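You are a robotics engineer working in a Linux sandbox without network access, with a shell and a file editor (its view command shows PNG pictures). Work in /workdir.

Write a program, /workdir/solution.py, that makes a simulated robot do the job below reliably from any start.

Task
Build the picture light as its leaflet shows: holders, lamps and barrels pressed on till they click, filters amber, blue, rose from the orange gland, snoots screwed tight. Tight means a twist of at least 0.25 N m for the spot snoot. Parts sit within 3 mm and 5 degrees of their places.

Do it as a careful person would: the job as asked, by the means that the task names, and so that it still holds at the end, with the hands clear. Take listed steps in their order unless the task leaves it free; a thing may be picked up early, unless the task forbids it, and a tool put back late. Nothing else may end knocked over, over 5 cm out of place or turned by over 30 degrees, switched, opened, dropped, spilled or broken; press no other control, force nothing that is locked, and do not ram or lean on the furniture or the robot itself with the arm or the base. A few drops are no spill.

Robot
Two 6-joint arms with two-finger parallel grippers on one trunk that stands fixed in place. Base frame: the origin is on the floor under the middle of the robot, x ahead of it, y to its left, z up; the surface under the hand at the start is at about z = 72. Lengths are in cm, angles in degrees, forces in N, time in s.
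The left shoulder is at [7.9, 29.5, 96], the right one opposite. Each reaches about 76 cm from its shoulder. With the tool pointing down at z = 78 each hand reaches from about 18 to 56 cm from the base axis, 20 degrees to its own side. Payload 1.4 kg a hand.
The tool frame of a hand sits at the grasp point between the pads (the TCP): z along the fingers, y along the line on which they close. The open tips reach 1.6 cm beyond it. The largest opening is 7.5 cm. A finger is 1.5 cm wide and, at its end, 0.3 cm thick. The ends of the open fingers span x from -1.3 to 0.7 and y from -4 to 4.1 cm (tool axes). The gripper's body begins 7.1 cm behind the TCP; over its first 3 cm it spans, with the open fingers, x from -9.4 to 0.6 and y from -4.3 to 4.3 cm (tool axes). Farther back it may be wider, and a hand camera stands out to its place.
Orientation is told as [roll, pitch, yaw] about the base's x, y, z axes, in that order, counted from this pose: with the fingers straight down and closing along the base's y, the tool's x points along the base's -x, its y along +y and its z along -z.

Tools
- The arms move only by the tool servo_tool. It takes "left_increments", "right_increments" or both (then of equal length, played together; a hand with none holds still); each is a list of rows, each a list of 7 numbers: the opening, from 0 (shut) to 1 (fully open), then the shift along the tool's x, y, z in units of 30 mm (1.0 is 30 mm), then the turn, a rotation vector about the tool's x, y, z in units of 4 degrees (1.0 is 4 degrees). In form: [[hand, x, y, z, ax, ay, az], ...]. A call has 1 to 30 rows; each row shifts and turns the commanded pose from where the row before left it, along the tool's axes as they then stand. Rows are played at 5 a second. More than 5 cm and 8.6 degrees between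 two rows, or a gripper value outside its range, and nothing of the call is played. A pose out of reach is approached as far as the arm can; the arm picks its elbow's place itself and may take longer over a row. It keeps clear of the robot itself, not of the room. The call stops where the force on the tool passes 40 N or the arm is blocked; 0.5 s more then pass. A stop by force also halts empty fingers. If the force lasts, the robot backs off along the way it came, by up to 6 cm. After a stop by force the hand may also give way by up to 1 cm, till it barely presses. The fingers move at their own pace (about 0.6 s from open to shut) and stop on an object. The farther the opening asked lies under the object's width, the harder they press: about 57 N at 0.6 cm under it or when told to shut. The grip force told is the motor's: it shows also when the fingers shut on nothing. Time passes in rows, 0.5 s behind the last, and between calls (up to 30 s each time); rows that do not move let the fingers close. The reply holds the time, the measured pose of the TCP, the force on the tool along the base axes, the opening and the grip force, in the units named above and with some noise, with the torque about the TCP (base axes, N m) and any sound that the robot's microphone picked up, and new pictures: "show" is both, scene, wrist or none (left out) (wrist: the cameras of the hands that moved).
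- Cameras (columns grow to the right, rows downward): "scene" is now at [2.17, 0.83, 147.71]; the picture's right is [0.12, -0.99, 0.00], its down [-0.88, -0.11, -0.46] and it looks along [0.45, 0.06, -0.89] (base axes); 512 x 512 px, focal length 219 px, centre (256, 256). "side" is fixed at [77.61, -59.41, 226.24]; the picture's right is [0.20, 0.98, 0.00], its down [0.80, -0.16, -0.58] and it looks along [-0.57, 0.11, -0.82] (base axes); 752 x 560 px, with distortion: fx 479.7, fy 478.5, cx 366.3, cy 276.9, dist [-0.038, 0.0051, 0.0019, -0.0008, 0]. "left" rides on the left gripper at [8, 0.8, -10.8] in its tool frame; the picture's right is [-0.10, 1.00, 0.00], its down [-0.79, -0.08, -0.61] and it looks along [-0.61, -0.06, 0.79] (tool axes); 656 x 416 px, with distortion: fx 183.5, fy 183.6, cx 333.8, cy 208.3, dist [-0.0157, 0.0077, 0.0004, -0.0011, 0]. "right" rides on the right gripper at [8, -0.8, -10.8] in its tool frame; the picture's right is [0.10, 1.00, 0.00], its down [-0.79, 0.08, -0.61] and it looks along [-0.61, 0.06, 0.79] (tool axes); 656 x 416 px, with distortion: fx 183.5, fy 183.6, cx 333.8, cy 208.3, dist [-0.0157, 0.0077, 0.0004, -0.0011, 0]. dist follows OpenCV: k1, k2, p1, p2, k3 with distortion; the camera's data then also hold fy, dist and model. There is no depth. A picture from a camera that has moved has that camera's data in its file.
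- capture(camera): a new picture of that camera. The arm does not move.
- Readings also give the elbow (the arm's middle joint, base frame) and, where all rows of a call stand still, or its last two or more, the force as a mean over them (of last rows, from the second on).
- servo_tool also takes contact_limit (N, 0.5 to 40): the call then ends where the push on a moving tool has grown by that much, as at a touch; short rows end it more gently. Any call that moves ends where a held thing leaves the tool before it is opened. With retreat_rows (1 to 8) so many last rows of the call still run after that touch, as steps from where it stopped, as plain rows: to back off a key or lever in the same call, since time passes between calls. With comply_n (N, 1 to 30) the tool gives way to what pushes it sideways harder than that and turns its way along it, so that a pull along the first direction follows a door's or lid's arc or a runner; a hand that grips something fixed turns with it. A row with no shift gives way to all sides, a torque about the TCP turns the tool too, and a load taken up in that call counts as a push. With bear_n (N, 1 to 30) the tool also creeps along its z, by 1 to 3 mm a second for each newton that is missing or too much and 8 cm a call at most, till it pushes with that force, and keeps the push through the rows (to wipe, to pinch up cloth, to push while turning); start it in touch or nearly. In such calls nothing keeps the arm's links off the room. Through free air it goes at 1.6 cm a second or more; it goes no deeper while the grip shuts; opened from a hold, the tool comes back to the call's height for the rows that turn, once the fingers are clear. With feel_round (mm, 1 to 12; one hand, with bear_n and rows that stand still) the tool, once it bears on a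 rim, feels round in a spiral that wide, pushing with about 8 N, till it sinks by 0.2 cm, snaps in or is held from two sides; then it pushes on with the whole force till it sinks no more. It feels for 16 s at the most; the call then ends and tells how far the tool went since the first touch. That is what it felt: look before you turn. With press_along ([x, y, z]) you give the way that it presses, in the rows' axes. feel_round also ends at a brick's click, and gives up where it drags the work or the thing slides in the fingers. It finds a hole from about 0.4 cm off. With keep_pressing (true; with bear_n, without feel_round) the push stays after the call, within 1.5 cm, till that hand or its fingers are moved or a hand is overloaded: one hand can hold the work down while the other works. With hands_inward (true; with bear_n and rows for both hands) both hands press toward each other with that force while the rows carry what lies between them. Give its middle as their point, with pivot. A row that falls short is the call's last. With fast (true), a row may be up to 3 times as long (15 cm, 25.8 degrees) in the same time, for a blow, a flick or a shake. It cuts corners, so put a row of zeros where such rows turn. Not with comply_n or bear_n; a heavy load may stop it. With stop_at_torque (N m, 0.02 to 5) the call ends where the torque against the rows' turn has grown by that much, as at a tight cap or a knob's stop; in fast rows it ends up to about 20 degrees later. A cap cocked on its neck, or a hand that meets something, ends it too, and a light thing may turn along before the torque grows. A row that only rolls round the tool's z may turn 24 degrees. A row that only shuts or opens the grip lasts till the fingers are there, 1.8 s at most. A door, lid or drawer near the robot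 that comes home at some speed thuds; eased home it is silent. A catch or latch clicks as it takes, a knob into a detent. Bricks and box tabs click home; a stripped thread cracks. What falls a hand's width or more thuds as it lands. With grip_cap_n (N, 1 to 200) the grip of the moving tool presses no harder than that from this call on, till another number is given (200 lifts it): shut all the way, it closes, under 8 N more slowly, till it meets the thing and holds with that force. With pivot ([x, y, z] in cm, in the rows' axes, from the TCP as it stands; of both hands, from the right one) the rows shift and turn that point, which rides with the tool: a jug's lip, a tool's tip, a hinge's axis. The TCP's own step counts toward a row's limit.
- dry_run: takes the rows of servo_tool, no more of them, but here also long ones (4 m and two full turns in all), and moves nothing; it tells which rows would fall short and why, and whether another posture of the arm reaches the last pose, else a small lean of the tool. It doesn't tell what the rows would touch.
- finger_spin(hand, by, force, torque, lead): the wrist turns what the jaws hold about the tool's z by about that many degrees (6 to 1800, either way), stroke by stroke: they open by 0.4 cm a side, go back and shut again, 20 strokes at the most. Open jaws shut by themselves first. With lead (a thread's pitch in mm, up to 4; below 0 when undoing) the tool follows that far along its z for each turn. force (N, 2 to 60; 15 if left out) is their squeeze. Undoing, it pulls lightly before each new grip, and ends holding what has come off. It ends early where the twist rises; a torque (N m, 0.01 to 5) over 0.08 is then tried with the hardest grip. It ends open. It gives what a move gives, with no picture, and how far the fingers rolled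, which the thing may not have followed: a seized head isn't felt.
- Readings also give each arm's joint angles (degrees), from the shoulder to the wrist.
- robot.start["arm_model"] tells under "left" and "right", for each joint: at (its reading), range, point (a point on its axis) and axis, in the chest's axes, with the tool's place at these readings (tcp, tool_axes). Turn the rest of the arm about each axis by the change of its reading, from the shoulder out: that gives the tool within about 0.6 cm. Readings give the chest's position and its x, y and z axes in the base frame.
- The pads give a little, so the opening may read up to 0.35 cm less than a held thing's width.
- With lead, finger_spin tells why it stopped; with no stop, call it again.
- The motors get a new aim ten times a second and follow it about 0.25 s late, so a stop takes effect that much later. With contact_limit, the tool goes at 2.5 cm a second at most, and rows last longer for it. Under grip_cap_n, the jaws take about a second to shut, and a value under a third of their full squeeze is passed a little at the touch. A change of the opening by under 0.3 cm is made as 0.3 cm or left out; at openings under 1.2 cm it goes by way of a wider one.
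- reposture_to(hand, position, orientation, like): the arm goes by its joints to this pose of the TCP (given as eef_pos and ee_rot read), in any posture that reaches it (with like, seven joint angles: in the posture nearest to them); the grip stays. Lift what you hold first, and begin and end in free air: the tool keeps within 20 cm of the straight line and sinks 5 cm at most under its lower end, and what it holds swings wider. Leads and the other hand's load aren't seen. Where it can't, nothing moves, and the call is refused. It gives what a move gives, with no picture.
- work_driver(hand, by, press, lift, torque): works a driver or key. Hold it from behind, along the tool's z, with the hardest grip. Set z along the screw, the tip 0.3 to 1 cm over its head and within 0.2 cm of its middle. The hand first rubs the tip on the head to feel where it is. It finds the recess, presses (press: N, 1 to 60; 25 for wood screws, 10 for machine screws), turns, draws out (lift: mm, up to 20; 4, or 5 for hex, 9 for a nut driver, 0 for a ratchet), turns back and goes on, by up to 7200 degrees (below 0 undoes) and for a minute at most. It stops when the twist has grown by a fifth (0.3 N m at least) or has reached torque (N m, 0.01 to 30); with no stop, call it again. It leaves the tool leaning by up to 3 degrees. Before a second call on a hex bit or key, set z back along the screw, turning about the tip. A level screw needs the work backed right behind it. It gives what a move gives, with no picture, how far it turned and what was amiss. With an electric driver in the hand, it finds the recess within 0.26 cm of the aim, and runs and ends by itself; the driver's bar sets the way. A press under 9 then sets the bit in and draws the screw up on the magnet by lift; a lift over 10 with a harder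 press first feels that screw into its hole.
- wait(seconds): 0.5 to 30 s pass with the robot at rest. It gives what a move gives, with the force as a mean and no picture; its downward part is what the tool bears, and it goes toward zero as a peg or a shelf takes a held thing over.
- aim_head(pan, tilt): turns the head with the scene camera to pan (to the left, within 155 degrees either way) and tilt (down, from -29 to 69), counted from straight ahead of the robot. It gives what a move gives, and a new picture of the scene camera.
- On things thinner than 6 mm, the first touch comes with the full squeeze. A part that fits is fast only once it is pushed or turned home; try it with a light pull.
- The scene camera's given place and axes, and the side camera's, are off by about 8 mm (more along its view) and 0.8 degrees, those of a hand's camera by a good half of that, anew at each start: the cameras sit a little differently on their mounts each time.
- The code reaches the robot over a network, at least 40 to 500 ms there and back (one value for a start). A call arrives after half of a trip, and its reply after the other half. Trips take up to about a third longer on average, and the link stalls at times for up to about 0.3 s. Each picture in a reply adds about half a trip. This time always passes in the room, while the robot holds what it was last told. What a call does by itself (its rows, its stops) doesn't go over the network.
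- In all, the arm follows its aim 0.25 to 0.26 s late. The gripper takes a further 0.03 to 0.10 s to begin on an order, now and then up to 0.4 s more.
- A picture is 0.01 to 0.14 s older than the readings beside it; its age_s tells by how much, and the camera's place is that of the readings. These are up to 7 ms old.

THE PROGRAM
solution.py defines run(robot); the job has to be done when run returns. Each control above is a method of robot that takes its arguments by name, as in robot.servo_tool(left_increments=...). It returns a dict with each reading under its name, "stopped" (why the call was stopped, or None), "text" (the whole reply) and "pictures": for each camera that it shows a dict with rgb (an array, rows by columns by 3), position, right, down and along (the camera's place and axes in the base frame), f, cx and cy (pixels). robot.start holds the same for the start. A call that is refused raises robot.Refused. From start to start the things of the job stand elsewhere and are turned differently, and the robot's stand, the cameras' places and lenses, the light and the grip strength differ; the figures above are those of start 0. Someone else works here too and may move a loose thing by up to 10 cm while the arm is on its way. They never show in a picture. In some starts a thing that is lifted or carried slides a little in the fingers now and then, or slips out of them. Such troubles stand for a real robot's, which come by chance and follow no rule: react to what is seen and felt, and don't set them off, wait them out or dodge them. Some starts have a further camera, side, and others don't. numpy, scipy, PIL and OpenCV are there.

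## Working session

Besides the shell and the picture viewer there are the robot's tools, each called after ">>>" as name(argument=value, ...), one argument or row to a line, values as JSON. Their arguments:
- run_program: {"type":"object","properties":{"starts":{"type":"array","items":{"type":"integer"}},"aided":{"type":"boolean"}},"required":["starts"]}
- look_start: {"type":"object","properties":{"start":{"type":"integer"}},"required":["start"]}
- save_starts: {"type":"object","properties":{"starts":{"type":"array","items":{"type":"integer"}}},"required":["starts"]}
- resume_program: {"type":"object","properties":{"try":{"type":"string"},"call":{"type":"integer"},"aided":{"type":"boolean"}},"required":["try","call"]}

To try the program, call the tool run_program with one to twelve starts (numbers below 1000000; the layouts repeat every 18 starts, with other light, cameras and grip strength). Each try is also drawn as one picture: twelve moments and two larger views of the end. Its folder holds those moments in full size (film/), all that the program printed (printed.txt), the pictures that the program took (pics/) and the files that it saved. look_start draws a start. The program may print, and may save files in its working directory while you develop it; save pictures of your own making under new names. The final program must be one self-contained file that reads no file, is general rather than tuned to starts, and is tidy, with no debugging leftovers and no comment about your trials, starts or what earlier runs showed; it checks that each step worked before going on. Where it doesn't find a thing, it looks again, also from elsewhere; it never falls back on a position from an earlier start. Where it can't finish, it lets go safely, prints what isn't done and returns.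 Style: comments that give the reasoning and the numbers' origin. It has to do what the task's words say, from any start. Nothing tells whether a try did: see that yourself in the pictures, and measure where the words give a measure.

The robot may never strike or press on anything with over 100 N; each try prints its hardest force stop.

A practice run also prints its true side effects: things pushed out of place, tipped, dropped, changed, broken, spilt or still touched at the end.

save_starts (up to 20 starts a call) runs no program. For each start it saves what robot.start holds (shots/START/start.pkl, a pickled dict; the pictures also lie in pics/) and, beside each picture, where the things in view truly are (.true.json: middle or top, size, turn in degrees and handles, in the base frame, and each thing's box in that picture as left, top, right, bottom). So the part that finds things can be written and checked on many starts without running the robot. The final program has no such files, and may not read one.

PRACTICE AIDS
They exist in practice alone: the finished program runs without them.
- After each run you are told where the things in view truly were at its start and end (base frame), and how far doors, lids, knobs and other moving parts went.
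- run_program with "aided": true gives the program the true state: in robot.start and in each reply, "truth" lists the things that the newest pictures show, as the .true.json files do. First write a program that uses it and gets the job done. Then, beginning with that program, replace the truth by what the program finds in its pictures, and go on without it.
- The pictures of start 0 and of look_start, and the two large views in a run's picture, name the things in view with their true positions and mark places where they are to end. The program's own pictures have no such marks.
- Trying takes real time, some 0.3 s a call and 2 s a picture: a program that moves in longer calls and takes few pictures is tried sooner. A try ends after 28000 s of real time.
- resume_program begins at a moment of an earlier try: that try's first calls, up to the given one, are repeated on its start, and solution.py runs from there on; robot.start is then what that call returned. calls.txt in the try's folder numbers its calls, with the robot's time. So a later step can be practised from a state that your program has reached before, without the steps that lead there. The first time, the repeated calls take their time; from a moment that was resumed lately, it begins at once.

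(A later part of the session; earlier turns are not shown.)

```bash
cd /workdir/dev/src; cat 00_head* 10_kin* 20_solids* 25_shapes* 27_hand*
```

```text
"""Build the three-spot picture light with two soft arms and their hand cameras."""
from collections import namedtuple
from contextlib import suppress
from functools import cached_property
from itertools import islice, permutations

import cv2
import numpy as np
from scipy.optimize import linprog
from scipy.signal import fftconvolve
from scipy.spatial import ConvexHull
from scipy.spatial.transform import Rotation


# ---------------------------------------------------------------------------
# Poses and arm kinematics (cm and degrees; a pose is a 4 x 4 matrix)
# ---------------------------------------------------------------------------

X, Y, Z = np.eye(3)
FINGERS_DOWN = np.diag([-1.0, 1.0, -1.0])


def turn(axis, degrees):
    """Rotation matrix (or a stack of them) about the axis numbered 0, 1 or 2."""
    angle = np.radians(degrees)
    i, j = (axis + 1) % 3, (axis + 2) % 3
    matrix = np.zeros(np.shape(angle) + (3, 3))
    matrix[..., axis, axis] = 1
    matrix[..., i, i] = matrix[..., j, j] = np.cos(angle)
    matrix[..., j, i] = np.sin(angle)
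    matrix[..., i, j] = -np.sin(angle)
    return matrix


def from_vector(degrees):
    return Rotation.from_rotvec(np.radians(degrees)).as_matrix()


def to_vector(matrix):
    return np.degrees(Rotation.from_matrix(matrix).as_rotvec())


def pose(place=(0, 0, 0), rotation=np.eye(3)):
    place, rotation = np.asarray(place, float), np.asarray(rotation, float)
    result = np.zeros(np.broadcast_shapes(place.shape[:-1], rotation.shape[:-2]) + (4, 4))
    result[..., :3, :3], result[..., :3, 3], result[..., 3, 3] = rotation, place, 1
    return result


def inverse(frame):
    back = np.swapaxes(frame[..., :3, :3], -1, -2)
    return pose(-(back @ frame[..., :3, 3:])[..., 0], back)


def apply(frame, points):
    return points @ np.swapaxes(frame[..., :3, :3], -1, -2) + frame[..., None, :3, 3]


def shifted(frame, shift):
    return pose(shift) @ frame


def nudged(frame, step):
    """The frame moved by step[:3] and turned about its own origin by step[3:]."""
    return pose(frame[:3, 3] + step[:3], from_vector(step[3:]) @ frame[:3, :3])


def between(first, last, share):
    rotation = from_vector(share * to_vector(last[:3, :3] @ first[:3, :3].T))
    return pose(first[:3, 3] + share * (last[:3, 3] - first[:3, 3]), rotation @ first[:3, :3])


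def unit(vectors):
    return vectors / np.maximum(np.linalg.norm(vectors, axis=-1, keepdims=True), 1e-9)


def lattice(reach, step):
    """Level points round the origin, on a square grid."""
    steps = np.arange(-round(reach / step), round(reach / step) + 1) * step
    return np.stack(np.meshgrid(steps, steps, [0], indexing="ij"), -1).reshape(-1, 3)


def wrapped(angle, period=360.0):
    return (angle + period / 2) % period - period / 2


def heading(vector):
    return np.degrees(np.arctan2(vector[..., 1], vector[..., 0]))


def angle_between(first, second):
    return np.degrees(np.arccos(np.clip(np.sum(unit(first) * unit(second), -1), -1, 1)))


# The links, read from robot.start["arm_model"] with the upper arm upright and the
# fingers down. Joints are counted alike on both arms: swing, shoulder, elbow, wrist
# pitch, wrist tilt, roll; the three pitch joints as the robot reads them.
LINKS = np.array([[0, 0, 0], [2, 0, 0], [0, 0, 26.4], [24.5, 0, 6], [0, 0, -7.4], [0, 0, 0]])
JOINT_AXES = (2, 1, 1, 1, 0, 2)
JOINT_ZERO = np.array([0, 0, 90, 90, 0, 0])
TOOL_IN_WRIST = np.array([-4.4, 0, -16.63])
# The joints' ranges less 5 degrees for the errors of the readings. The elbow stays 22
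# degrees short of straight, where the robot's own solver begins to cut poses short.
JOINT_LOW = np.array([-100, -30, 36, -83, -70, -112])
JOINT_HIGH = np.array([100, 110, 168, 83, 70, 112])


def joint_frames(base, joints):
    """The frames of the six joints and of the tool; joints may be a stack."""
    frame, frames = base, []
    for k, (link, axis) in enumerate(zip(LINKS, JOINT_AXES)):
        frame = frame @ pose(link, turn(axis, joints[..., k] - JOINT_ZERO[k]))
        frames.append(frame)
    return frames + [frame @ pose(TOOL_IN_WRIST, FINGERS_DOWN)]


def forward(base, joints):
    return joint_frames(base, np.asarray(joints, float))[-1]


def backward(base, tool):
    """Closed-form inverse kinematics, elbow up; out of reach, the elbow comes out straight."""
    tool = inverse(base) @ tool
    wrist_axes = tool[..., :3, :3] @ FINGERS_DOWN
    wrist = tool[..., :3, 3] - wrist_axes @ TOOL_IN_WRIST
    swing = heading(wrist)
    local = turn(2, -swing) @ wrist_axes
    pitch = np.arctan2(local[..., 0, 2], local[..., 2, 2])
    tilt = -np.arcsin(np.clip(local[..., 1, 2], -1, 1))
    roll = np.arctan2(local[..., 1, 0], local[..., 1, 1])
    out = np.hypot(wrist[..., 0], wrist[..., 1]) - LINKS[1, 0] - LINKS[4, 2] * np.sin(pitch)
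    up = wrist[..., 2] - LINKS[4, 2] * np.cos(pitch)
    upper, fore = LINKS[2, 2], np.linalg.norm(LINKS[3])
    bend = np.arccos(np.clip((out**2 + up**2 - upper**2 - fore**2) / (2 * upper * fore), -1, 1))
    shoulder = np.arctan2(out, up) - np.arctan2(fore * np.sin(bend), upper + fore * np.cos(bend))
    elbow = bend + np.arctan2(LINKS[3, 2], LINKS[3, 0])
    rest = np.degrees([shoulder, elbow, np.pi + pitch - shoulder - elbow, tilt, roll])
    return np.stack([swing, *rest], -1)


def joint_room(joints):
    """Degrees left to the nearest end of a joint's range (negative: out of reach)."""
    return np.minimum(joints - JOINT_LOW, JOINT_HIGH - joints).min(-1)


def jacobian(base, joints, point):
    """Shift of a point on the hand (cm) and turn of the hand (degrees) per joint degree."""
    frames = joint_frames(base, joints)
    axes = np.stack([frame[..., :3, axis] for frame, axis in zip(frames, JOINT_AXES)], -1)
    levers = np.stack([point - frame[..., :3, 3] for frame in frames[:6]], -1)
    return np.concatenate([np.radians(np.cross(axes, levers, axis=-2)), axes], -2)


def with_elbow(base, joints, elbow):
    """Joints that keep the TCP's place with this elbow angle: the hand's lean makes up for it."""
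    place, joints = forward(base, joints)[:3, 3], np.r_[joints[:2], elbow, joints[3:]]
    for _ in range(3):
        reached = forward(base, joints)[:3, 3]
        joints[[1, 3]] += np.linalg.lstsq(jacobian(base, joints, reached)[:3, [1, 3]], place - reached, rcond=None)[0]
    return joints


# ---------------------------------------------------------------------------
# Solid models: they say what a camera should see and what a hand would hit
# ---------------------------------------------------------------------------

(UNKNOWN, HAND, WOOD, RACK, TABLE, BLACK, WHITE, GREY, METAL, HOLE, LED, GLAND,
 AMBER, BLUE, ROSE, DULL, MAT) = range(17)


class Solid:
    """A convex solid round the given corners, less any convex holes."""

    def __init__(self, corners, side, top=None, holes=()):
        self.corners, self.holes = np.asarray(corners, float), list(holes)
        hull = ConvexHull(self.corners)
        _, first, face = np.unique(hull.equations.round(5) + 0.0, axis=0,
                                   return_index=True, return_inverse=True)
        self.normals, self.offsets = hull.equations[first, :3], hull.equations[first, 3]
        self.paints = np.where(self.normals[:, 2] > 0.999, side if top is None else top, side)
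        self.side = side
        ends, faces = [], []
        for i, neighbours in enumerate(hull.neighbors):
            for j in neighbours[(neighbours > i) & (face[neighbours] != face[i])]:
                ends.append(np.intersect1d(hull.simplices[i], hull.simplices[j]))
                faces.append((face[i], face[j]))
        self.edge_ends, self.edge_faces = self.corners[np.array(ends)], np.array(faces)
        low, high = self.corners.min(0), self.corners.max(0)
        self.rims = [np.clip(hole.edge_ends[np.all(beyond, 1)], low, high) for hole in self.holes
                     for beyond in (hole.edge_ends[:, :, 2] > high[2], hole.edge_ends[:, :, 2] < low[2])]
        self.middle = (low + high) / 2
        self.radius = np.linalg.norm(self.corners - self.middle, axis=1).max()

    def crossing(self, eye, rays):
        """Where rays from the eye enter and leave the solid, and the face they enter by."""
        slope = rays @ self.normals.T
        reach = -(self.normals @ eye + self.offsets) / np.where(np.abs(slope) < 1e-9, 1e-9, slope)
        entering = np.where(slope < -1e-9, reach, -np.inf)
        return entering.max(1), np.where(slope >= -1e-9, reach, np.inf).min(1), entering.argmax(1)

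    def hit(self, eye, rays):
        near, far, face = self.crossing(eye, rays)
        paint = self.paints[face]
        for hole in self.holes:
            start, end, _ = hole.crossing(eye, rays)
            inside = (start <= near) & (near < end)
            near, paint = np.where(inside, end, near), np.where(inside, hole.side, paint)
        return np.where((near < far) & (near > 0), near, np.inf), paint

    def distance(self, points):
        """A lower bound of the distance from the solid (negative inside)."""
        return (points @ self.normals.T + self.offsets).max(-1)

    def edges(self, eye):
        """The ends of the edges that may show from the eye."""
        facing = (self.normals @ eye + self.offsets > 0)[self.edge_faces]
        paints = self.paints[self.edge_faces]
        shown = (facing[:, 0] != facing[:, 1]) | (facing[:, 0] & (paints[:, 0] != paints[:, 1]))
        flat = np.abs(self.edge_ends[:, 0, 2] - self.edge_ends[:, 1, 2]) < 1e-6
        return np.concatenate([self.edge_ends[shown | (facing.any(1) & flat)], *self.rims])


def block(length, width, low, high, side, top=None, holes=(), at=(0, 0)):
    corners = [(at[0] + x * length / 2, at[1] + y * width / 2, z)
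               for x in (-1, 1) for y in (-1, 1) for z in (low, high)]
    return Solid(corners, side, top, holes)


def drum(rings, side, top=None, holes=(), sides=24):
    """A solid of revolution through rings of (diameter, height)."""
    angles = np.arange(sides) * 2 * np.pi / sides
    # The polygon's sides and corners lie equally far inside and outside the circle.
    scale = 1 / (1 + np.cos(np.pi / sides))
    corners = [(diameter * scale * np.cos(a), diameter * scale * np.sin(a), z)
               for diameter, z in rings for a in angles]
    return Solid(corners, side, top, holes)


def cylinder(diameter, low, high, side, top=None, holes=()):
    return drum([(diameter, low), (diameter, high)], side, top, holes)


class Thing:
    """A kind of thing at a pose; a part's origin is the middle of its underside."""

    def __init__(self, kind, frame, solids=None):
        self.kind, self.frame = kind, frame
        self.solids = SHAPES[kind] if solids is None else solids
        self.corners = np.concatenate([solid.corners for solid in self.solids])

    def at(self, frame):
        return Thing(self.kind, frame, self.solids)

    @property
    def middle(self):
        return (self.frame @ np.r_[(self.corners.min(0) + self.corners.max(0)) / 2, 1])[:3]

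    def distance(self, points):
        local = (points - self.frame[:3, 3]) @ self.frame[:3, :3]
        return np.min([solid.distance(local) for solid in self.solids], 0)


def clearance(points, things, radii=0.0, enough=3.0):
    """The room that each set of points (or balls) has from the things, up to `enough`."""
    flat, radii = points.reshape(-1, 3), np.broadcast_to(radii, points.shape[:-1]).ravel()
    room = np.full(len(flat), float(enough))
    span = enough + radii.max(initial=0)
    low, high = flat.min(0, initial=np.inf) - span, flat.max(0, initial=-np.inf) + span
    for thing in things:
        corners = apply(thing.frame, thing.corners)
        if np.any(corners.min(0) > high) or np.any(corners.max(0) < low):
            continue
        outside = np.maximum(corners.min(0) - flat, flat - corners.max(0)).max(1)
        near = np.flatnonzero(outside - radii < room)
        if len(near):
            distance = np.maximum(thing.distance(flat[near]), outside[near])
            room[near] = np.minimum(room[near], distance - radii[near])
    return room.reshape(points.shape[:-1]).min(-1)


def cast(eye, rays, things):
    """Distance, paint and number of the thing that each unit ray meets first."""
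    depth = np.full(len(rays), np.inf)
    paint, owner = np.full(len(rays), UNKNOWN), np.full(len(rays), -1)
    for number, thing in enumerate(things):
        axes = thing.frame[:3, :3]
        own_eye, own_rays = (eye - thing.frame[:3, 3]) @ axes, rays @ axes
        for solid in thing.solids:
            towards = solid.middle - own_eye
            aimed = np.flatnonzero(towards @ towards - np.maximum(own_rays @ towards, 0)**2
                                   < solid.radius**2)
            if len(aimed):
                near, colour = solid.hit(own_eye, own_rays[aimed])
                closer = near < depth[aimed]
                chosen = aimed[closer]
                depth[chosen], paint[chosen], owner[chosen] = near[closer], colour[closer], number
    return depth, paint, owner



# All sizes were measured by fitting these models to close pictures of the parts.
TABLE_TOP, BOARD_TOP, BAR_HEIGHT, PITCH = 72.0, 73.2, 2.6, 11.0


def rack(x, width, slot_length, slot_width):
    slots = [block(slot_length, slot_width, 0.05, 2, HOLE, at=(x, y - 0.38)) for y in (-9.42, 0, 9.42)]
    return block(width, 25.8, 0, 1.12, RACK, holes=slots, at=(x, -0.38))


def filter_shape(colour):
    return [cylinder(4.0, 0, 0.6, colour), cylinder(4.7, 0.6, 1.4, colour)]


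SHAPES = {
    "board": [block(79.7, 31.75, -1.2, 0, WOOD), rack(34.5, 6.0, 4.15, 1.78), rack(-25.97, 3.92, 1.76, 1.13)],
    "desk": [block(91, 39.5, -2, -1.19, TABLE, at=(1, -1.75)), block(14, 48, -2, -1.2, MAT, at=(50.5, 2.5))],
    "feeder": [block(12, 11.8, -1.2, 6.2, MAT), block(6, 9, 6.2, 6.3, WHITE, at=(0, -3.85))],
    "stamp": [block(4.4, 5.6, -1.2, 1.2, WOOD)], "pastels": [block(4.8, 8.5, -1.2, 1, MAT, WHITE)],
    "gland": [block(1.6, 1.3, 0.65, 1.95, GLAND, at=(-17.3, 0))],
    "bar": [block(33, 6.8, 0, BAR_HEIGHT, GREY, WHITE,
                  [block(4.08, 1.69, 1.4, 3, HOLE, at=(x, 0)) for x in (-PITCH, 0, PITCH)])],
    "holder": [block(4.0, 1.5, 0, 1.2, BLACK), block(5.2, 2.5, 1.2, 2.5, BLACK), cylinder(1.4, 2.5, 4, METAL),
               cylinder(5, 4, 5, BLACK), cylinder(4.05, 5, 5.95, WHITE, holes=[block(1.72, 1.0, 5, 7, HOLE)])],
    "lamp": [block(1.58, 1.0, 0.4, 1.0, WHITE), cylinder(2.2, 0.99, 1, DULL),
             drum([(2.2, 1), (3.15, 2.2), (3.45, 3.2), (3.45, 3.49)], METAL),
             cylinder(3.05, 3.2, 3.5, WHITE), cylinder(0.85, 3.2, 3.51, LED),
             *(block(0.12, 0.12, 0, 0.4, METAL, at=(x, 0)) for x in (-0.265, 0.265))],
    "barrel": [cylinder(5, 0, 4.95, WHITE, holes=[cylinder(4.25, -1, 6, HOLE)])],
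    "amber": filter_shape(AMBER), "blue": filter_shape(BLUE), "rose": filter_shape(ROSE),
    "snoot": [drum([(5.73, 0), (5.73, 2), (4.7, 2.4)], BLACK,
                   holes=[cylinder(4.1, -1, 5, BLACK), cylinder(5.2, -1, 1.8, BLACK)]),
              cylinder(4.7, 2.4, 3.6, BLACK, holes=[cylinder(4.1, -1, 5, BLACK)])]}
# From afar the lamp's bright rim is too thin to tell from its face, and inside the tubes it is too dark to see the floor.
FAR_SHAPES = {
    **SHAPES,
    "lamp": [SHAPES["lamp"][0], SHAPES["lamp"][4], drum([(2.2, 1), (3.15, 2.2), (3.45, 3.2), (3.45, 3.5)], METAL, WHITE)],
    "barrel": [cylinder(5, 0, 4.95, WHITE, holes=[cylinder(4.25, -1, 2.4, HOLE), cylinder(4.25, 2.5, 6, HOLE)])],
    "snoot": [drum([(5.73, 0), (5.73, 2), (4.7, 2.4)], BLACK), cylinder(4.7, 2.4, 3.6, BLACK)]}

FULL_OPENING = 7.5
FINGER = np.array([(0.7, 0, 1.6), (-0.9, 0, 1.6), (0.7, 0.35, 1.6), (-0.9, 0.35, 1.6),
                   (0.7, 0, -7), (0.7, 2.4, -6), (-8, 0, -7), (-8, 2.4, -7)])
HAND_BODY = [block(10, 9.6, -10.1, -7.1, HAND, at=(-4.4, 0)), block(6.4, 6.4, -20, -10, HAND, at=(-4.4, 0)),
             block(3, 3.6, -13.4, -9.8, HAND, at=(8.6, 0)), block(9, 2, -13.6, -11.6, HAND, at=(3, 0))]


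def hand_solids(width):
    return [Solid((FINGER + [0, width / 2, 0]) * [1, side, 1], HAND) for side in (-1, 1)] + HAND_BODY


def outline(solids, spacing):
    """Points along the edges of the solids."""
    points = [np.linspace(first, last, int(np.linalg.norm(last - first) / spacing) + 2)
              for solid in solids for first, last in solid.edge_ends]
    points = np.concatenate(points)
    return points[np.sort(np.unique(np.round(points / (0.25 * spacing)), axis=0, return_index=True)[1])]


FINGER_POINTS = outline([Solid(FINGER, HAND)], 1.5)
# Besides the edges, the body's face between the fingers, which a part could poke into.
BODY_POINTS = np.concatenate([outline(HAND_BODY, 3.0), [(x, y, -7.1) for x in (-6, -3) for y in (-1.6, 1.6)]])


def finger_points(width):
    finger = FINGER_POINTS + [0, width / 2, 0]
    return np.concatenate([finger, finger * [1, -1, 1]])


def hand_points(width):
    return np.concatenate([finger_points(width), BODY_POINTS])


# The upper arm, forearm and wrist, each in the frame of the joint that it follows.
LIMBS = {1: [block(8, 9, -4, 30, HAND)],
         2: [block(31, 8, -3, 10, HAND, at=(12.5, 0))],
         3: [block(8, 9, -11, 4, HAND)],
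         4: [block(9, 7, -6, 4, HAND)]}
LIMB_BALLS = {2: np.array([[16, 0, 6], [20, 0, 6]]), 3: np.array([[0, 0, 0], [0, 0, -4]]), 4: np.zeros((1, 3))}
```

```bash
cd /workdir/dev/src; cat 40_arm* 45_motion* 48_travel* 55_bench*
```

```text
# ---------------------------------------------------------------------------
# The arms: what the readings truly mean
# ---------------------------------------------------------------------------

# The true joints differ from the read ones by an offset, found anew at each start, and by
# two small terms that belong to the build (fitted to camera poses): a sag under the weight
# that a joint carries, in degrees per N m, and a share of the joint's lag behind its aim.
SAG = np.array([0, 0.05, -0.08, 0.5, 1.4, 0])
PLAY = np.array([-0.35, -0.08, -0.05, -0.08, -0.15, -0.1])
LINK_WEIGHTS = np.array([14.7, 9.8, 4.4, 3.9, 7.8])  # N


def sag(base, joints):
    frames = joint_frames(base, joints)
    at = [frame[:3, 3] for frame in frames]
    middles = np.array([(at[1] + at[2]) / 2, (at[2] + at[3]) / 2, at[3], at[4], at[5] + 6.5 * frames[6][:3, 2]])
    torques = [np.cross(middles[max(k - 1, 0):] - at[k], -Z).T @ LINK_WEIGHTS[max(k - 1, 0):]
               @ frames[k][:3, axis] / 100 for k, axis in enumerate(JOINT_AXES)]
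    return SAG * torques


def read_pose(reply, side):
    rotation = Rotation.from_euler("xyz", reply[side + "_ee_rot"], degrees=True).as_matrix()
    return pose(reply[side + "_eef_pos"], rotation @ FINGERS_DOWN)


class State:
    """An arm's readings at one moment."""

    def __init__(self, side, base, reply, aim):
        self.read = read_pose(reply, side)
        self.joints = backward(base, self.read)
        self.lag = np.zeros(6) if aim is None else backward(base, aim) - self.joints
        self.bend = sag(base, self.joints) + PLAY * np.clip(self.lag, -1, 1)
        self.width, self.grip = reply[side + "_width"], reply[side + "_grip_force"]
        self.force = np.array(reply.get(side + "_mean force", reply[side + "_contact_force"]))
        self.torque = np.array(reply[side + "_torque"])


class ArmModel:
    """One arm's geometry with its errors: joint offsets, the camera's mounting, the stand."""

    # Usual size and spread of the errors (cm and degrees), fitted to pictures of the bar.
    USUAL = np.array([0] * 12 + [0, 0, -0.5, 0, -0.7, 0])
    SPREAD = np.array([1.5, 0.5, 1, 2, 2, 2.2] + [0.4] * 3 + [0.3] * 3 + [0.2, 0.25, 0.3, 0.25, 0.25, 0.01])

    def __init__(self, side, start):
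        self.side = side
        swing_axis, shoulder = start["arm_model"][side]["point"][:2]
        self.given_base = pose(np.round(start["chest position"], 1) + [*swing_axis[:2], shoulder[2]])
        picture = start["pictures"][side]
        axes = Rotation.from_matrix(np.stack([picture[k] for k in ("right", "down", "along")], 1))
        self.given_mount = inverse(read_pose(start, side)) @ pose(picture["position"], axes.as_matrix())
        self.adopt(self.USUAL)

    def adopt(self, errors):
        self.errors = errors
        self.mount, self.base = nudged(self.given_mount, errors[6:12]), nudged(self.given_base, errors[12:])

    def true_pose(self, state):
        return forward(self.base, state.joints + state.bend + self.errors[:6])

# How far a joint that has slid comes to rest short of its aim (degrees), and the motors'
# springs (N m a degree). Both were measured; the springs by pressing on the board.
FRICTION = np.array([0.33, 1.2, 1.0, 0.65, 0.6, 0.65])
SPRINGS = np.radians([80, 80, 80, 10, 10, 10])


class Trouble(Exception):
    """A step did not go as planned; the caller looks again and plans anew."""


class Arm(ArmModel):
    """An arm that is told true poses: it allows for the readings' errors and for friction."""

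    def __init__(self, robot, side):
        super().__init__(side, robot.start)
        self.robot, self.aim, self.opening, self.other, self.held = robot, None, FULL_OPENING, None, None
        self.outward, self.clicks = 1 if side == "left" else -1, 0
        self.task, self.failed = None, []  # the tool pose that it now works at, and those where work failed
        # Friction varies, so it is learnt in use: for steady sliding, and for the wrist's small steps.
        self.friction, self.lags = FRICTION.copy(), FRICTION.copy()
        self.read(robot.start)

    def read(self, reply):
        self.reply, self.state = reply, State(self.side, self.given_base, reply, self.aim)

    @property
    def joints(self):
        return self.state.joints + self.state.bend + self.errors[:6]

    @property
    def tool(self):
        return forward(self.base, self.joints)

    def call(self, control, **arguments):
        reply = getattr(self.robot, control)(**arguments)
        self.clicks += "snap" in reply["text"]
        self.read(reply)
        self.other.read(reply)
        return reply

    def forget_aim(self):
        """Where the commanded pose is not known, make it the read one."""
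        self.aim = self.state.read
        self.call("reposture_to", hand=self.side, position=self.reply[self.side + "_eef_pos"],
                  orientation=self.reply[self.side + "_ee_rot"])

    def trust(self, view):
        """Shift the model so that it has the hand where this fitted view has it."""
        self.base = view.tool @ inverse(self.true_pose(view.state)) @ self.base

    def lead(self, joints, point, force):
        """How far ahead to aim the joints to press at a point with this force (or each of several)."""
        return np.degrees(force @ jacobian(self.base, joints, point)[..., :3, :]) / 100 / SPRINGS

    def aims_along(self, path, stride, push=0.0):
        """The angles to command so that the true joints go through the path's corners."""
        corners = [self.joints, *path]
        steps = [corners[0]]
        for first, last in zip(corners, corners[1:]):
            tools = forward(self.base, np.linspace(first, last, 9))
            length = np.linalg.norm(np.diff(tools[:, :3, 3], axis=0), axis=1).max()
            angle = np.linalg.norm(to_vector(tools[1:, :3, :3] @ inverse(tools[:-1])[:, :3, :3]), axis=1).max()
            count = int(np.ceil(8 * max(length / stride, angle / (2 * stride), 1e-3)))
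            steps.extend(np.linspace(first, last, count + 1)[1:])
        aims, ahead, resting = [], np.zeros(6), steps[0]
        for step in steps[1:]:
            # A joint that is to move is aimed ahead by its friction; the others rest.
            moving = np.abs(step - resting) > 0.1
            ahead = np.where(moving, self.friction * np.sign(step - resting), ahead)
            resting = np.where(moving, step, resting)
            lead = ahead + self.lead(step, forward(self.base, step)[:3, 3], -push * Z)
            aims.append(step - self.errors[:6] - sag(self.base, step) - PLAY * np.clip(lead, -1, 1) + lead)
        return np.array(aims)

    def row(self, first, last):
        step = inverse(first) @ last
        return np.r_[self.opening / FULL_OPENING, step[:3, 3] / 3, to_vector(step[:3, :3]) / 4].tolist()

    def allows(self, path, push=0.0):
        """Ask the robot whether it would go this way and push at its end, or stop short of its own body."""
        aims = self.aims_along(path, 4.0)
        if push:
            aims = np.r_[aims, aims[-1] + np.outer(np.linspace(0.25, 1, 4), self.lead(path[-1], forward(self.base, path[-1])[:3, 3], -push * Z))]
        chosen = np.unique(np.linspace(0, len(aims) - 1, 30).round().astype(int))
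        poses = [self.aim, *forward(self.given_base, aims[chosen])]
        rows = [self.row(first, last) for first, last in zip(poses, poses[1:])]
        return "fall short" not in self.robot.dry_run(**{self.side + "_increments": rows})["text"]

    def send(self, aims, rest, **options):
        """Command these angles one after the other, then rest some rows for the arm to settle."""
        poses = [self.aim]
        for aim in forward(self.given_base, np.reshape(aims, (-1, 6))):
            first, step = poses[-1], inverse(poses[-1]) @ aim
            # A row may be 5 cm and 8.6 degrees long.
            count = int(max(np.linalg.norm(step[:3, 3]) / 4.8, np.linalg.norm(to_vector(step[:3, :3])) / 8.4)) + 1
            poses += [between(first, aim, (k + 1) / count) for k in range(count)]
        poses += poses[-1:] * rest
        for first in range(0, len(poses) - 1, 30):
            batch = poses[first:first + 31]
            self.aim = batch[-1]
            rows = [self.row(before, after) for before, after in zip(batch, batch[1:])]
            reply = self.call("servo_tool", **{self.side + "_increments": rows}, **options)
            if reply["stopped"] or "out of reach" in reply["text"]:
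                # Either leaves the commanded poses of both arms elsewhere than they were sent.
                self.forget_aim()
                self.other.forget_aim()
                raise Trouble(reply["stopped"] or "a pose was out of reach")
        return reply

    def follow(self, path, stride=4.0, rest=3, push=0.0, **options):
        """Go through these true joint angles, `stride` cm a row."""
        return self.send(self.aims_along(path, stride, push), rest, **options)

    def line_to(self, *goals):
        """The joints along straight lines from the tool through the goals."""
        tools = [self.tool]
        for goal in goals:
            first, step = tools[-1], inverse(tools[-1]) @ goal
            count = int(max(np.linalg.norm(step[:3, 3]) / 1.5, np.linalg.norm(to_vector(step[:3, :3])) / 7)) + 1
            tools += [between(first, goal, (k + 1) / count) for k in range(count)]
        path = backward(self.base, np.array(tools[1:]))
        if joint_room(path).min() < -4:
            raise Trouble("a straight way leaves the arm's reach")
        # The wrist works at about the shoulder's height, so going up or down hardly takes the
        # elbow, which then sticks and jumps. It stays at rest, or else it turns early and steadily.
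        start, change = self.joints[2], path[-1, 2] - self.joints[2]
        for elbows in (np.full(len(path), start), start + change * np.minimum(np.linspace(0, 1.5, len(path) + 1)[1:], 1)):
            steady = np.array([with_elbow(self.base, joints, elbow) for joints, elbow in zip(path, elbows)])
            leans = np.abs((steady - path)[:, 1:4].sum(1))
            if leans[-1] < 2.5 and leans.max() < 6 and joint_room(steady).min() > -4:
                return list(steady)
        return list(path)

    def come_down(self, path, **options):
        """Follow a way down and tell how far the TCP ends off it.

        The faster a joint goes, the further it overshoots, so the shoulder always keeps one pace.
        """
        before, goal = forward(self.base, path[-2:])[:, :3, 3]
        stride = 1.45 * np.linalg.norm(goal - before) / max(abs(path[-1][1] - path[-2][1]), 1e-3)
        self.follow(path, np.clip(stride, 0.5, 1.1), **options)
        return self.tool[:3, 3] - goal

    def grip(self, opening, force=200):
        self.opening = min(opening, FULL_OPENING)
        return self.send([], 4, grip_cap_n=force)

    def view(self):
        return View(self, self.robot.capture(camera=self.side)["pictures"][self.side], self.state)


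def leaning(arm, place, lean, yaw):
    """The tool at a place, turned by yaw and leaning away from the arm's base."""
    out = turn(2, heading(place - arm.base[:3, 3]))
    return pose(place, out @ turn(1, -lean) @ out.T @ turn(2, yaw) @ FINGERS_DOWN)

def surroundings(board):
    """What stands round the board, as generous blocks in the board's frame."""
    leaflets = Solid([(x, y, z) for x in (-46, 46) for y, z in ((17.5, -1.2), (33.7, 25.8), (45, 25.8), (45, -1.2))], UNKNOWN)
    return [Thing("leaflets", board.frame, [leaflets]),
            Thing("bench", board.frame, [block(40, 120, -8, 32, UNKNOWN, at=(-69, 0))]),
            Thing("twine", board.frame, [block(16, 14, -1.2, 16, UNKNOWN, at=(58, 31))])]


# The robot aims a hand no nearer to its beam and its arms' feet than these boxes let these balls
# come (centre in the tool frame, radius). They fit what dry_run answers to within 0.7 cm.
TRUNK = Thing("trunk", pose(), [block(32, 86, 79.3, 85.5, HAND), *(block(21.6, 8, 80, 100.5, HAND, at=(0, y)) for y in (-29.5, 29.5))])
HAND_BALLS = np.array([[8.8, 0, -12, 1.8], [-4.4, 0, -17.3, 3.5], *(
    [x, side * y, z, radius] for side in (-1, 1) for x, y, z, radius in (
        (-0.1, 3.6, 0.8, 1.5), (-1.2, 4, -5, 3.1), (-7.6, 4.2, -6.2, 2.9), (9.8, 2.3, -12.8, 0.1)))])


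def trunk_room(arm, joints):
    frames = joint_frames(arm.given_base, joints - arm.errors[:6])
    centres = np.concatenate([apply(frames[6], HAND_BALLS[:, :3]), apply(frames[3], X[None])], -2)
    beyond = np.array([np.maximum(box.corners.min(0) - centres, centres - box.corners.max(0)) for box in TRUNK.solids])
    return (np.linalg.norm(np.maximum(beyond, 0), axis=-1) - np.r_[HAND_BALLS[:, 3], 5.8]).min((0, -1))


def limbs(arm):
    frames = joint_frames(arm.base, arm.joints)
    held = [arm.held.at(frames[6] @ arm.held.grip)] if arm.held else []
    return [Thing("hand", frames[6], hand_solids(arm.state.width)), *held,
            *(Thing("arm", frames[k], solids) for k, solids in LIMBS.items())]


def arm_room(arm, joints, width, things, carried=np.zeros((0, 3)), enough=3.0):
    """The room that the arm has at these joints, with carried points given in the tool frame."""
    frames = joint_frames(arm.base, joints)
    points = apply(frames[6], np.concatenate([hand_points(width), carried]))
    balls = np.concatenate([apply(frames[k], centres) for k, centres in LIMB_BALLS.items()], -2)
    radii = np.r_[np.zeros(points.shape[-2]), np.full(balls.shape[-2], 4.5)]
    return clearance(np.concatenate([points, balls], -2), things, radii, enough)


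def route(arm, goal, things, carried=np.zeros((0, 3))):
    """Corners of a short way to the goal joints that keeps clear of the things."""
    start, width = arm.joints, max(arm.state.width, arm.opening)
    ends = arm_room(arm, np.array([start, goal]), width, things, carried)

    def clear(corners):
        steps = np.concatenate([np.linspace(first, last, int(np.abs(last - first).max() / 2.5) + 2)
                                for first, last in zip(corners, corners[1:])])
        # The way needs 2.5 cm of room; next to an end that has less, it may have less too.
        places = forward(arm.base, steps)[:, :3, 3]
        needed = np.minimum(2.5, np.minimum(
            ends[0] - 0.2 + 0.3 * np.linalg.norm(places - places[0], axis=1),
            ends[1] - 0.2 + 0.3 * np.linalg.norm(places - places[-1], axis=1)))
        return (trunk_room(arm, steps).min() >= min(trunk_room(arm, steps[[0, -1]]).min() - 0.3, 1)
                and np.all(arm_room(arm, steps, width, things, carried) >= needed))

    def tucked(joints, share):
        return joints + share * (np.array([joints[0], 0, 100, 55, 0, joints[5]]) - joints)

    def raised(joints, degrees):
        return joints + degrees * np.array([0, -1, 0.3, 0.5, 0, 0])

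    def detours(joints):
        corners = [joints, *(tucked(joints, share) for share in (0.3, 0.6, 1)),
                   *(raised(joints, degrees) for degrees in (8, 16, 28))]
        corners += [backward(arm.base, shifted(forward(arm.base, joints), [0, 0, up])) for up in (5, 10)]
        return [corner for corner in corners if joint_room(corner) >= min(joint_room(joints), 0)]

    ways = [[start, first, last, goal] for first in detours(start) for last in detours(goal)]
    ways.sort(key=lambda way: np.abs(np.diff(way, axis=0) * [1, 1, 1, 0.6, 0.6, 0.5]).max(1).sum())
    ways = ([start, *(corner for before, corner in zip(way, way[1:]) if corner is not before)] for way in ways)
    for way in islice(filter(clear, ways), 12):
        if arm.allows(way[1:]):
            return way[1:]
    raise Trouble("no clear way leads there")


def viewpoints(arm, target, distance, lean, yaw):
    """Joints that show the target in the clear part of the picture, nearest to the wish first."""
    leans, yaws, extra = (grid.ravel() for grid in np.meshgrid(
        np.arange(-20, 61, 10), np.arange(-130, 131, 10), [0, 4, 9]))
    axes = turn(2, yaws) @ turn(1, -leans) @ FINGERS_DOWN
    # 16 degrees off the fingers' direction, the target shows 45 rows above their tips.
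    sight = arm.given_mount[:3, 3] + np.outer(distance + extra, turn(1, -16) @ Z)
    joints = backward(arm.base, pose(target - (axes @ sight[..., None])[..., 0], axes))
    cost = np.abs(leans - lean) + 0.5 * np.abs(yaws - yaw) + 4 * extra
    order = np.argsort(cost, kind="stable")
    return joints[order[joint_room(joints[order]) > 3]]

# ---------------------------------------------------------------------------
# What is known of the bench, and moving among the things on it
# ---------------------------------------------------------------------------

class Bench:
    """The arms, the bar with what is built on it, and the loose parts."""

    def __init__(self, robot):
        self.arms = left, right = Arm(robot, "left"), Arm(robot, "right")
        left.other, right.other = right, left
        self.calibration = Calibration(self.arms)
        self.bar, self.board = self.calibration.bar, self.calibration.board
        self.table = Thing("table", pose(), [block(90, 200, 64, TABLE_TOP, TABLE, at=(50, 0))])
        self.stations = [{}, {}, {}]  # for each slot of the bar, its parts by kind
        self.loose = []
        self.neighbours = []  # other people's things, between which a part may have fallen
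        self.around = []  # what else must not be touched
        self.bar_lost = False
        self.last_place = None  # where a part that goes missing was last known to be

    @property
    def built(self):
        return [part for station in self.stations for part in station.values()]

    @property
    def missing(self):
        """The kinds of the parts whose places are not known, one entry for each part."""
        known = [part.kind for part in (*self.built, *self.loose, *(arm.held for arm in self.arms if arm.held))]
        return [kind for kind in KINDS for _ in range((1 if kind in FILTERS else 3) - known.count(kind))]

    def lose(self, part):
        self.loose.remove(part)
        self.last_place = part.middle

    def scene(self, *but):
        """All that the cameras are expected to see, but for the things named."""
        things = [self.table, self.board, self.bar, *self.built, *self.loose, *self.neighbours, TRUNK]
        return [thing for thing in things if not any(thing is other for other in but)]

    def obstacles(self, arm):
        return [*self.scene(), *self.around, *limbs(arm.other)]

    def move(self, arm, joints, rest=3):
        """Take the arm, with what it holds, round everything to these joints."""
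        carried = np.zeros((0, 3)) if arm.held is None else apply(arm.held.grip, arm.held.corners[::3])
        arm.follow(route(arm, joints, self.obstacles(arm), carried), 4.0 if arm.held is None else 3.0, rest)

    def travel(self, arm, joints):
        self.clear_away(arm.other)
        self.move(arm, joints)

    def clear_away(self, arm):
        """Park the arm at its own side, high enough for the other one to pass."""
        parked = np.array([25.0 * arm.outward, -22, 106, 75, 0, 0])
        if np.abs(arm.joints - parked).max() > 6:
            arm.adopt(arm.errors)
            self.move(arm, parked, rest=0)

    def look_at(self, arm, target, distance, lean, yaw):
        """A picture of the target from about the wished side, or None if there is no way to take one."""
        if not arm.other.held:
            self.clear_away(arm.other)
        arm.adopt(arm.errors)
        choices = viewpoints(arm, np.array(target, float), distance, lean, yaw)[:200]
        roomy = (arm_room(arm, choices, FULL_OPENING, self.obstacles(arm)) >= 2.5) & (trunk_room(arm, choices) > 1)
        eyes = (forward(arm.base, choices) @ arm.mount)[:, :3, 3]
        roomy &= cast(np.array(target, float), unit(eyes - target), [TRUNK])[0] > np.linalg.norm(eyes - target, axis=1)
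        for joints in choices[roomy][:4]:
            try:
                self.move(arm, joints)
                return arm.view()
            except Trouble:
                continue
        return None
```

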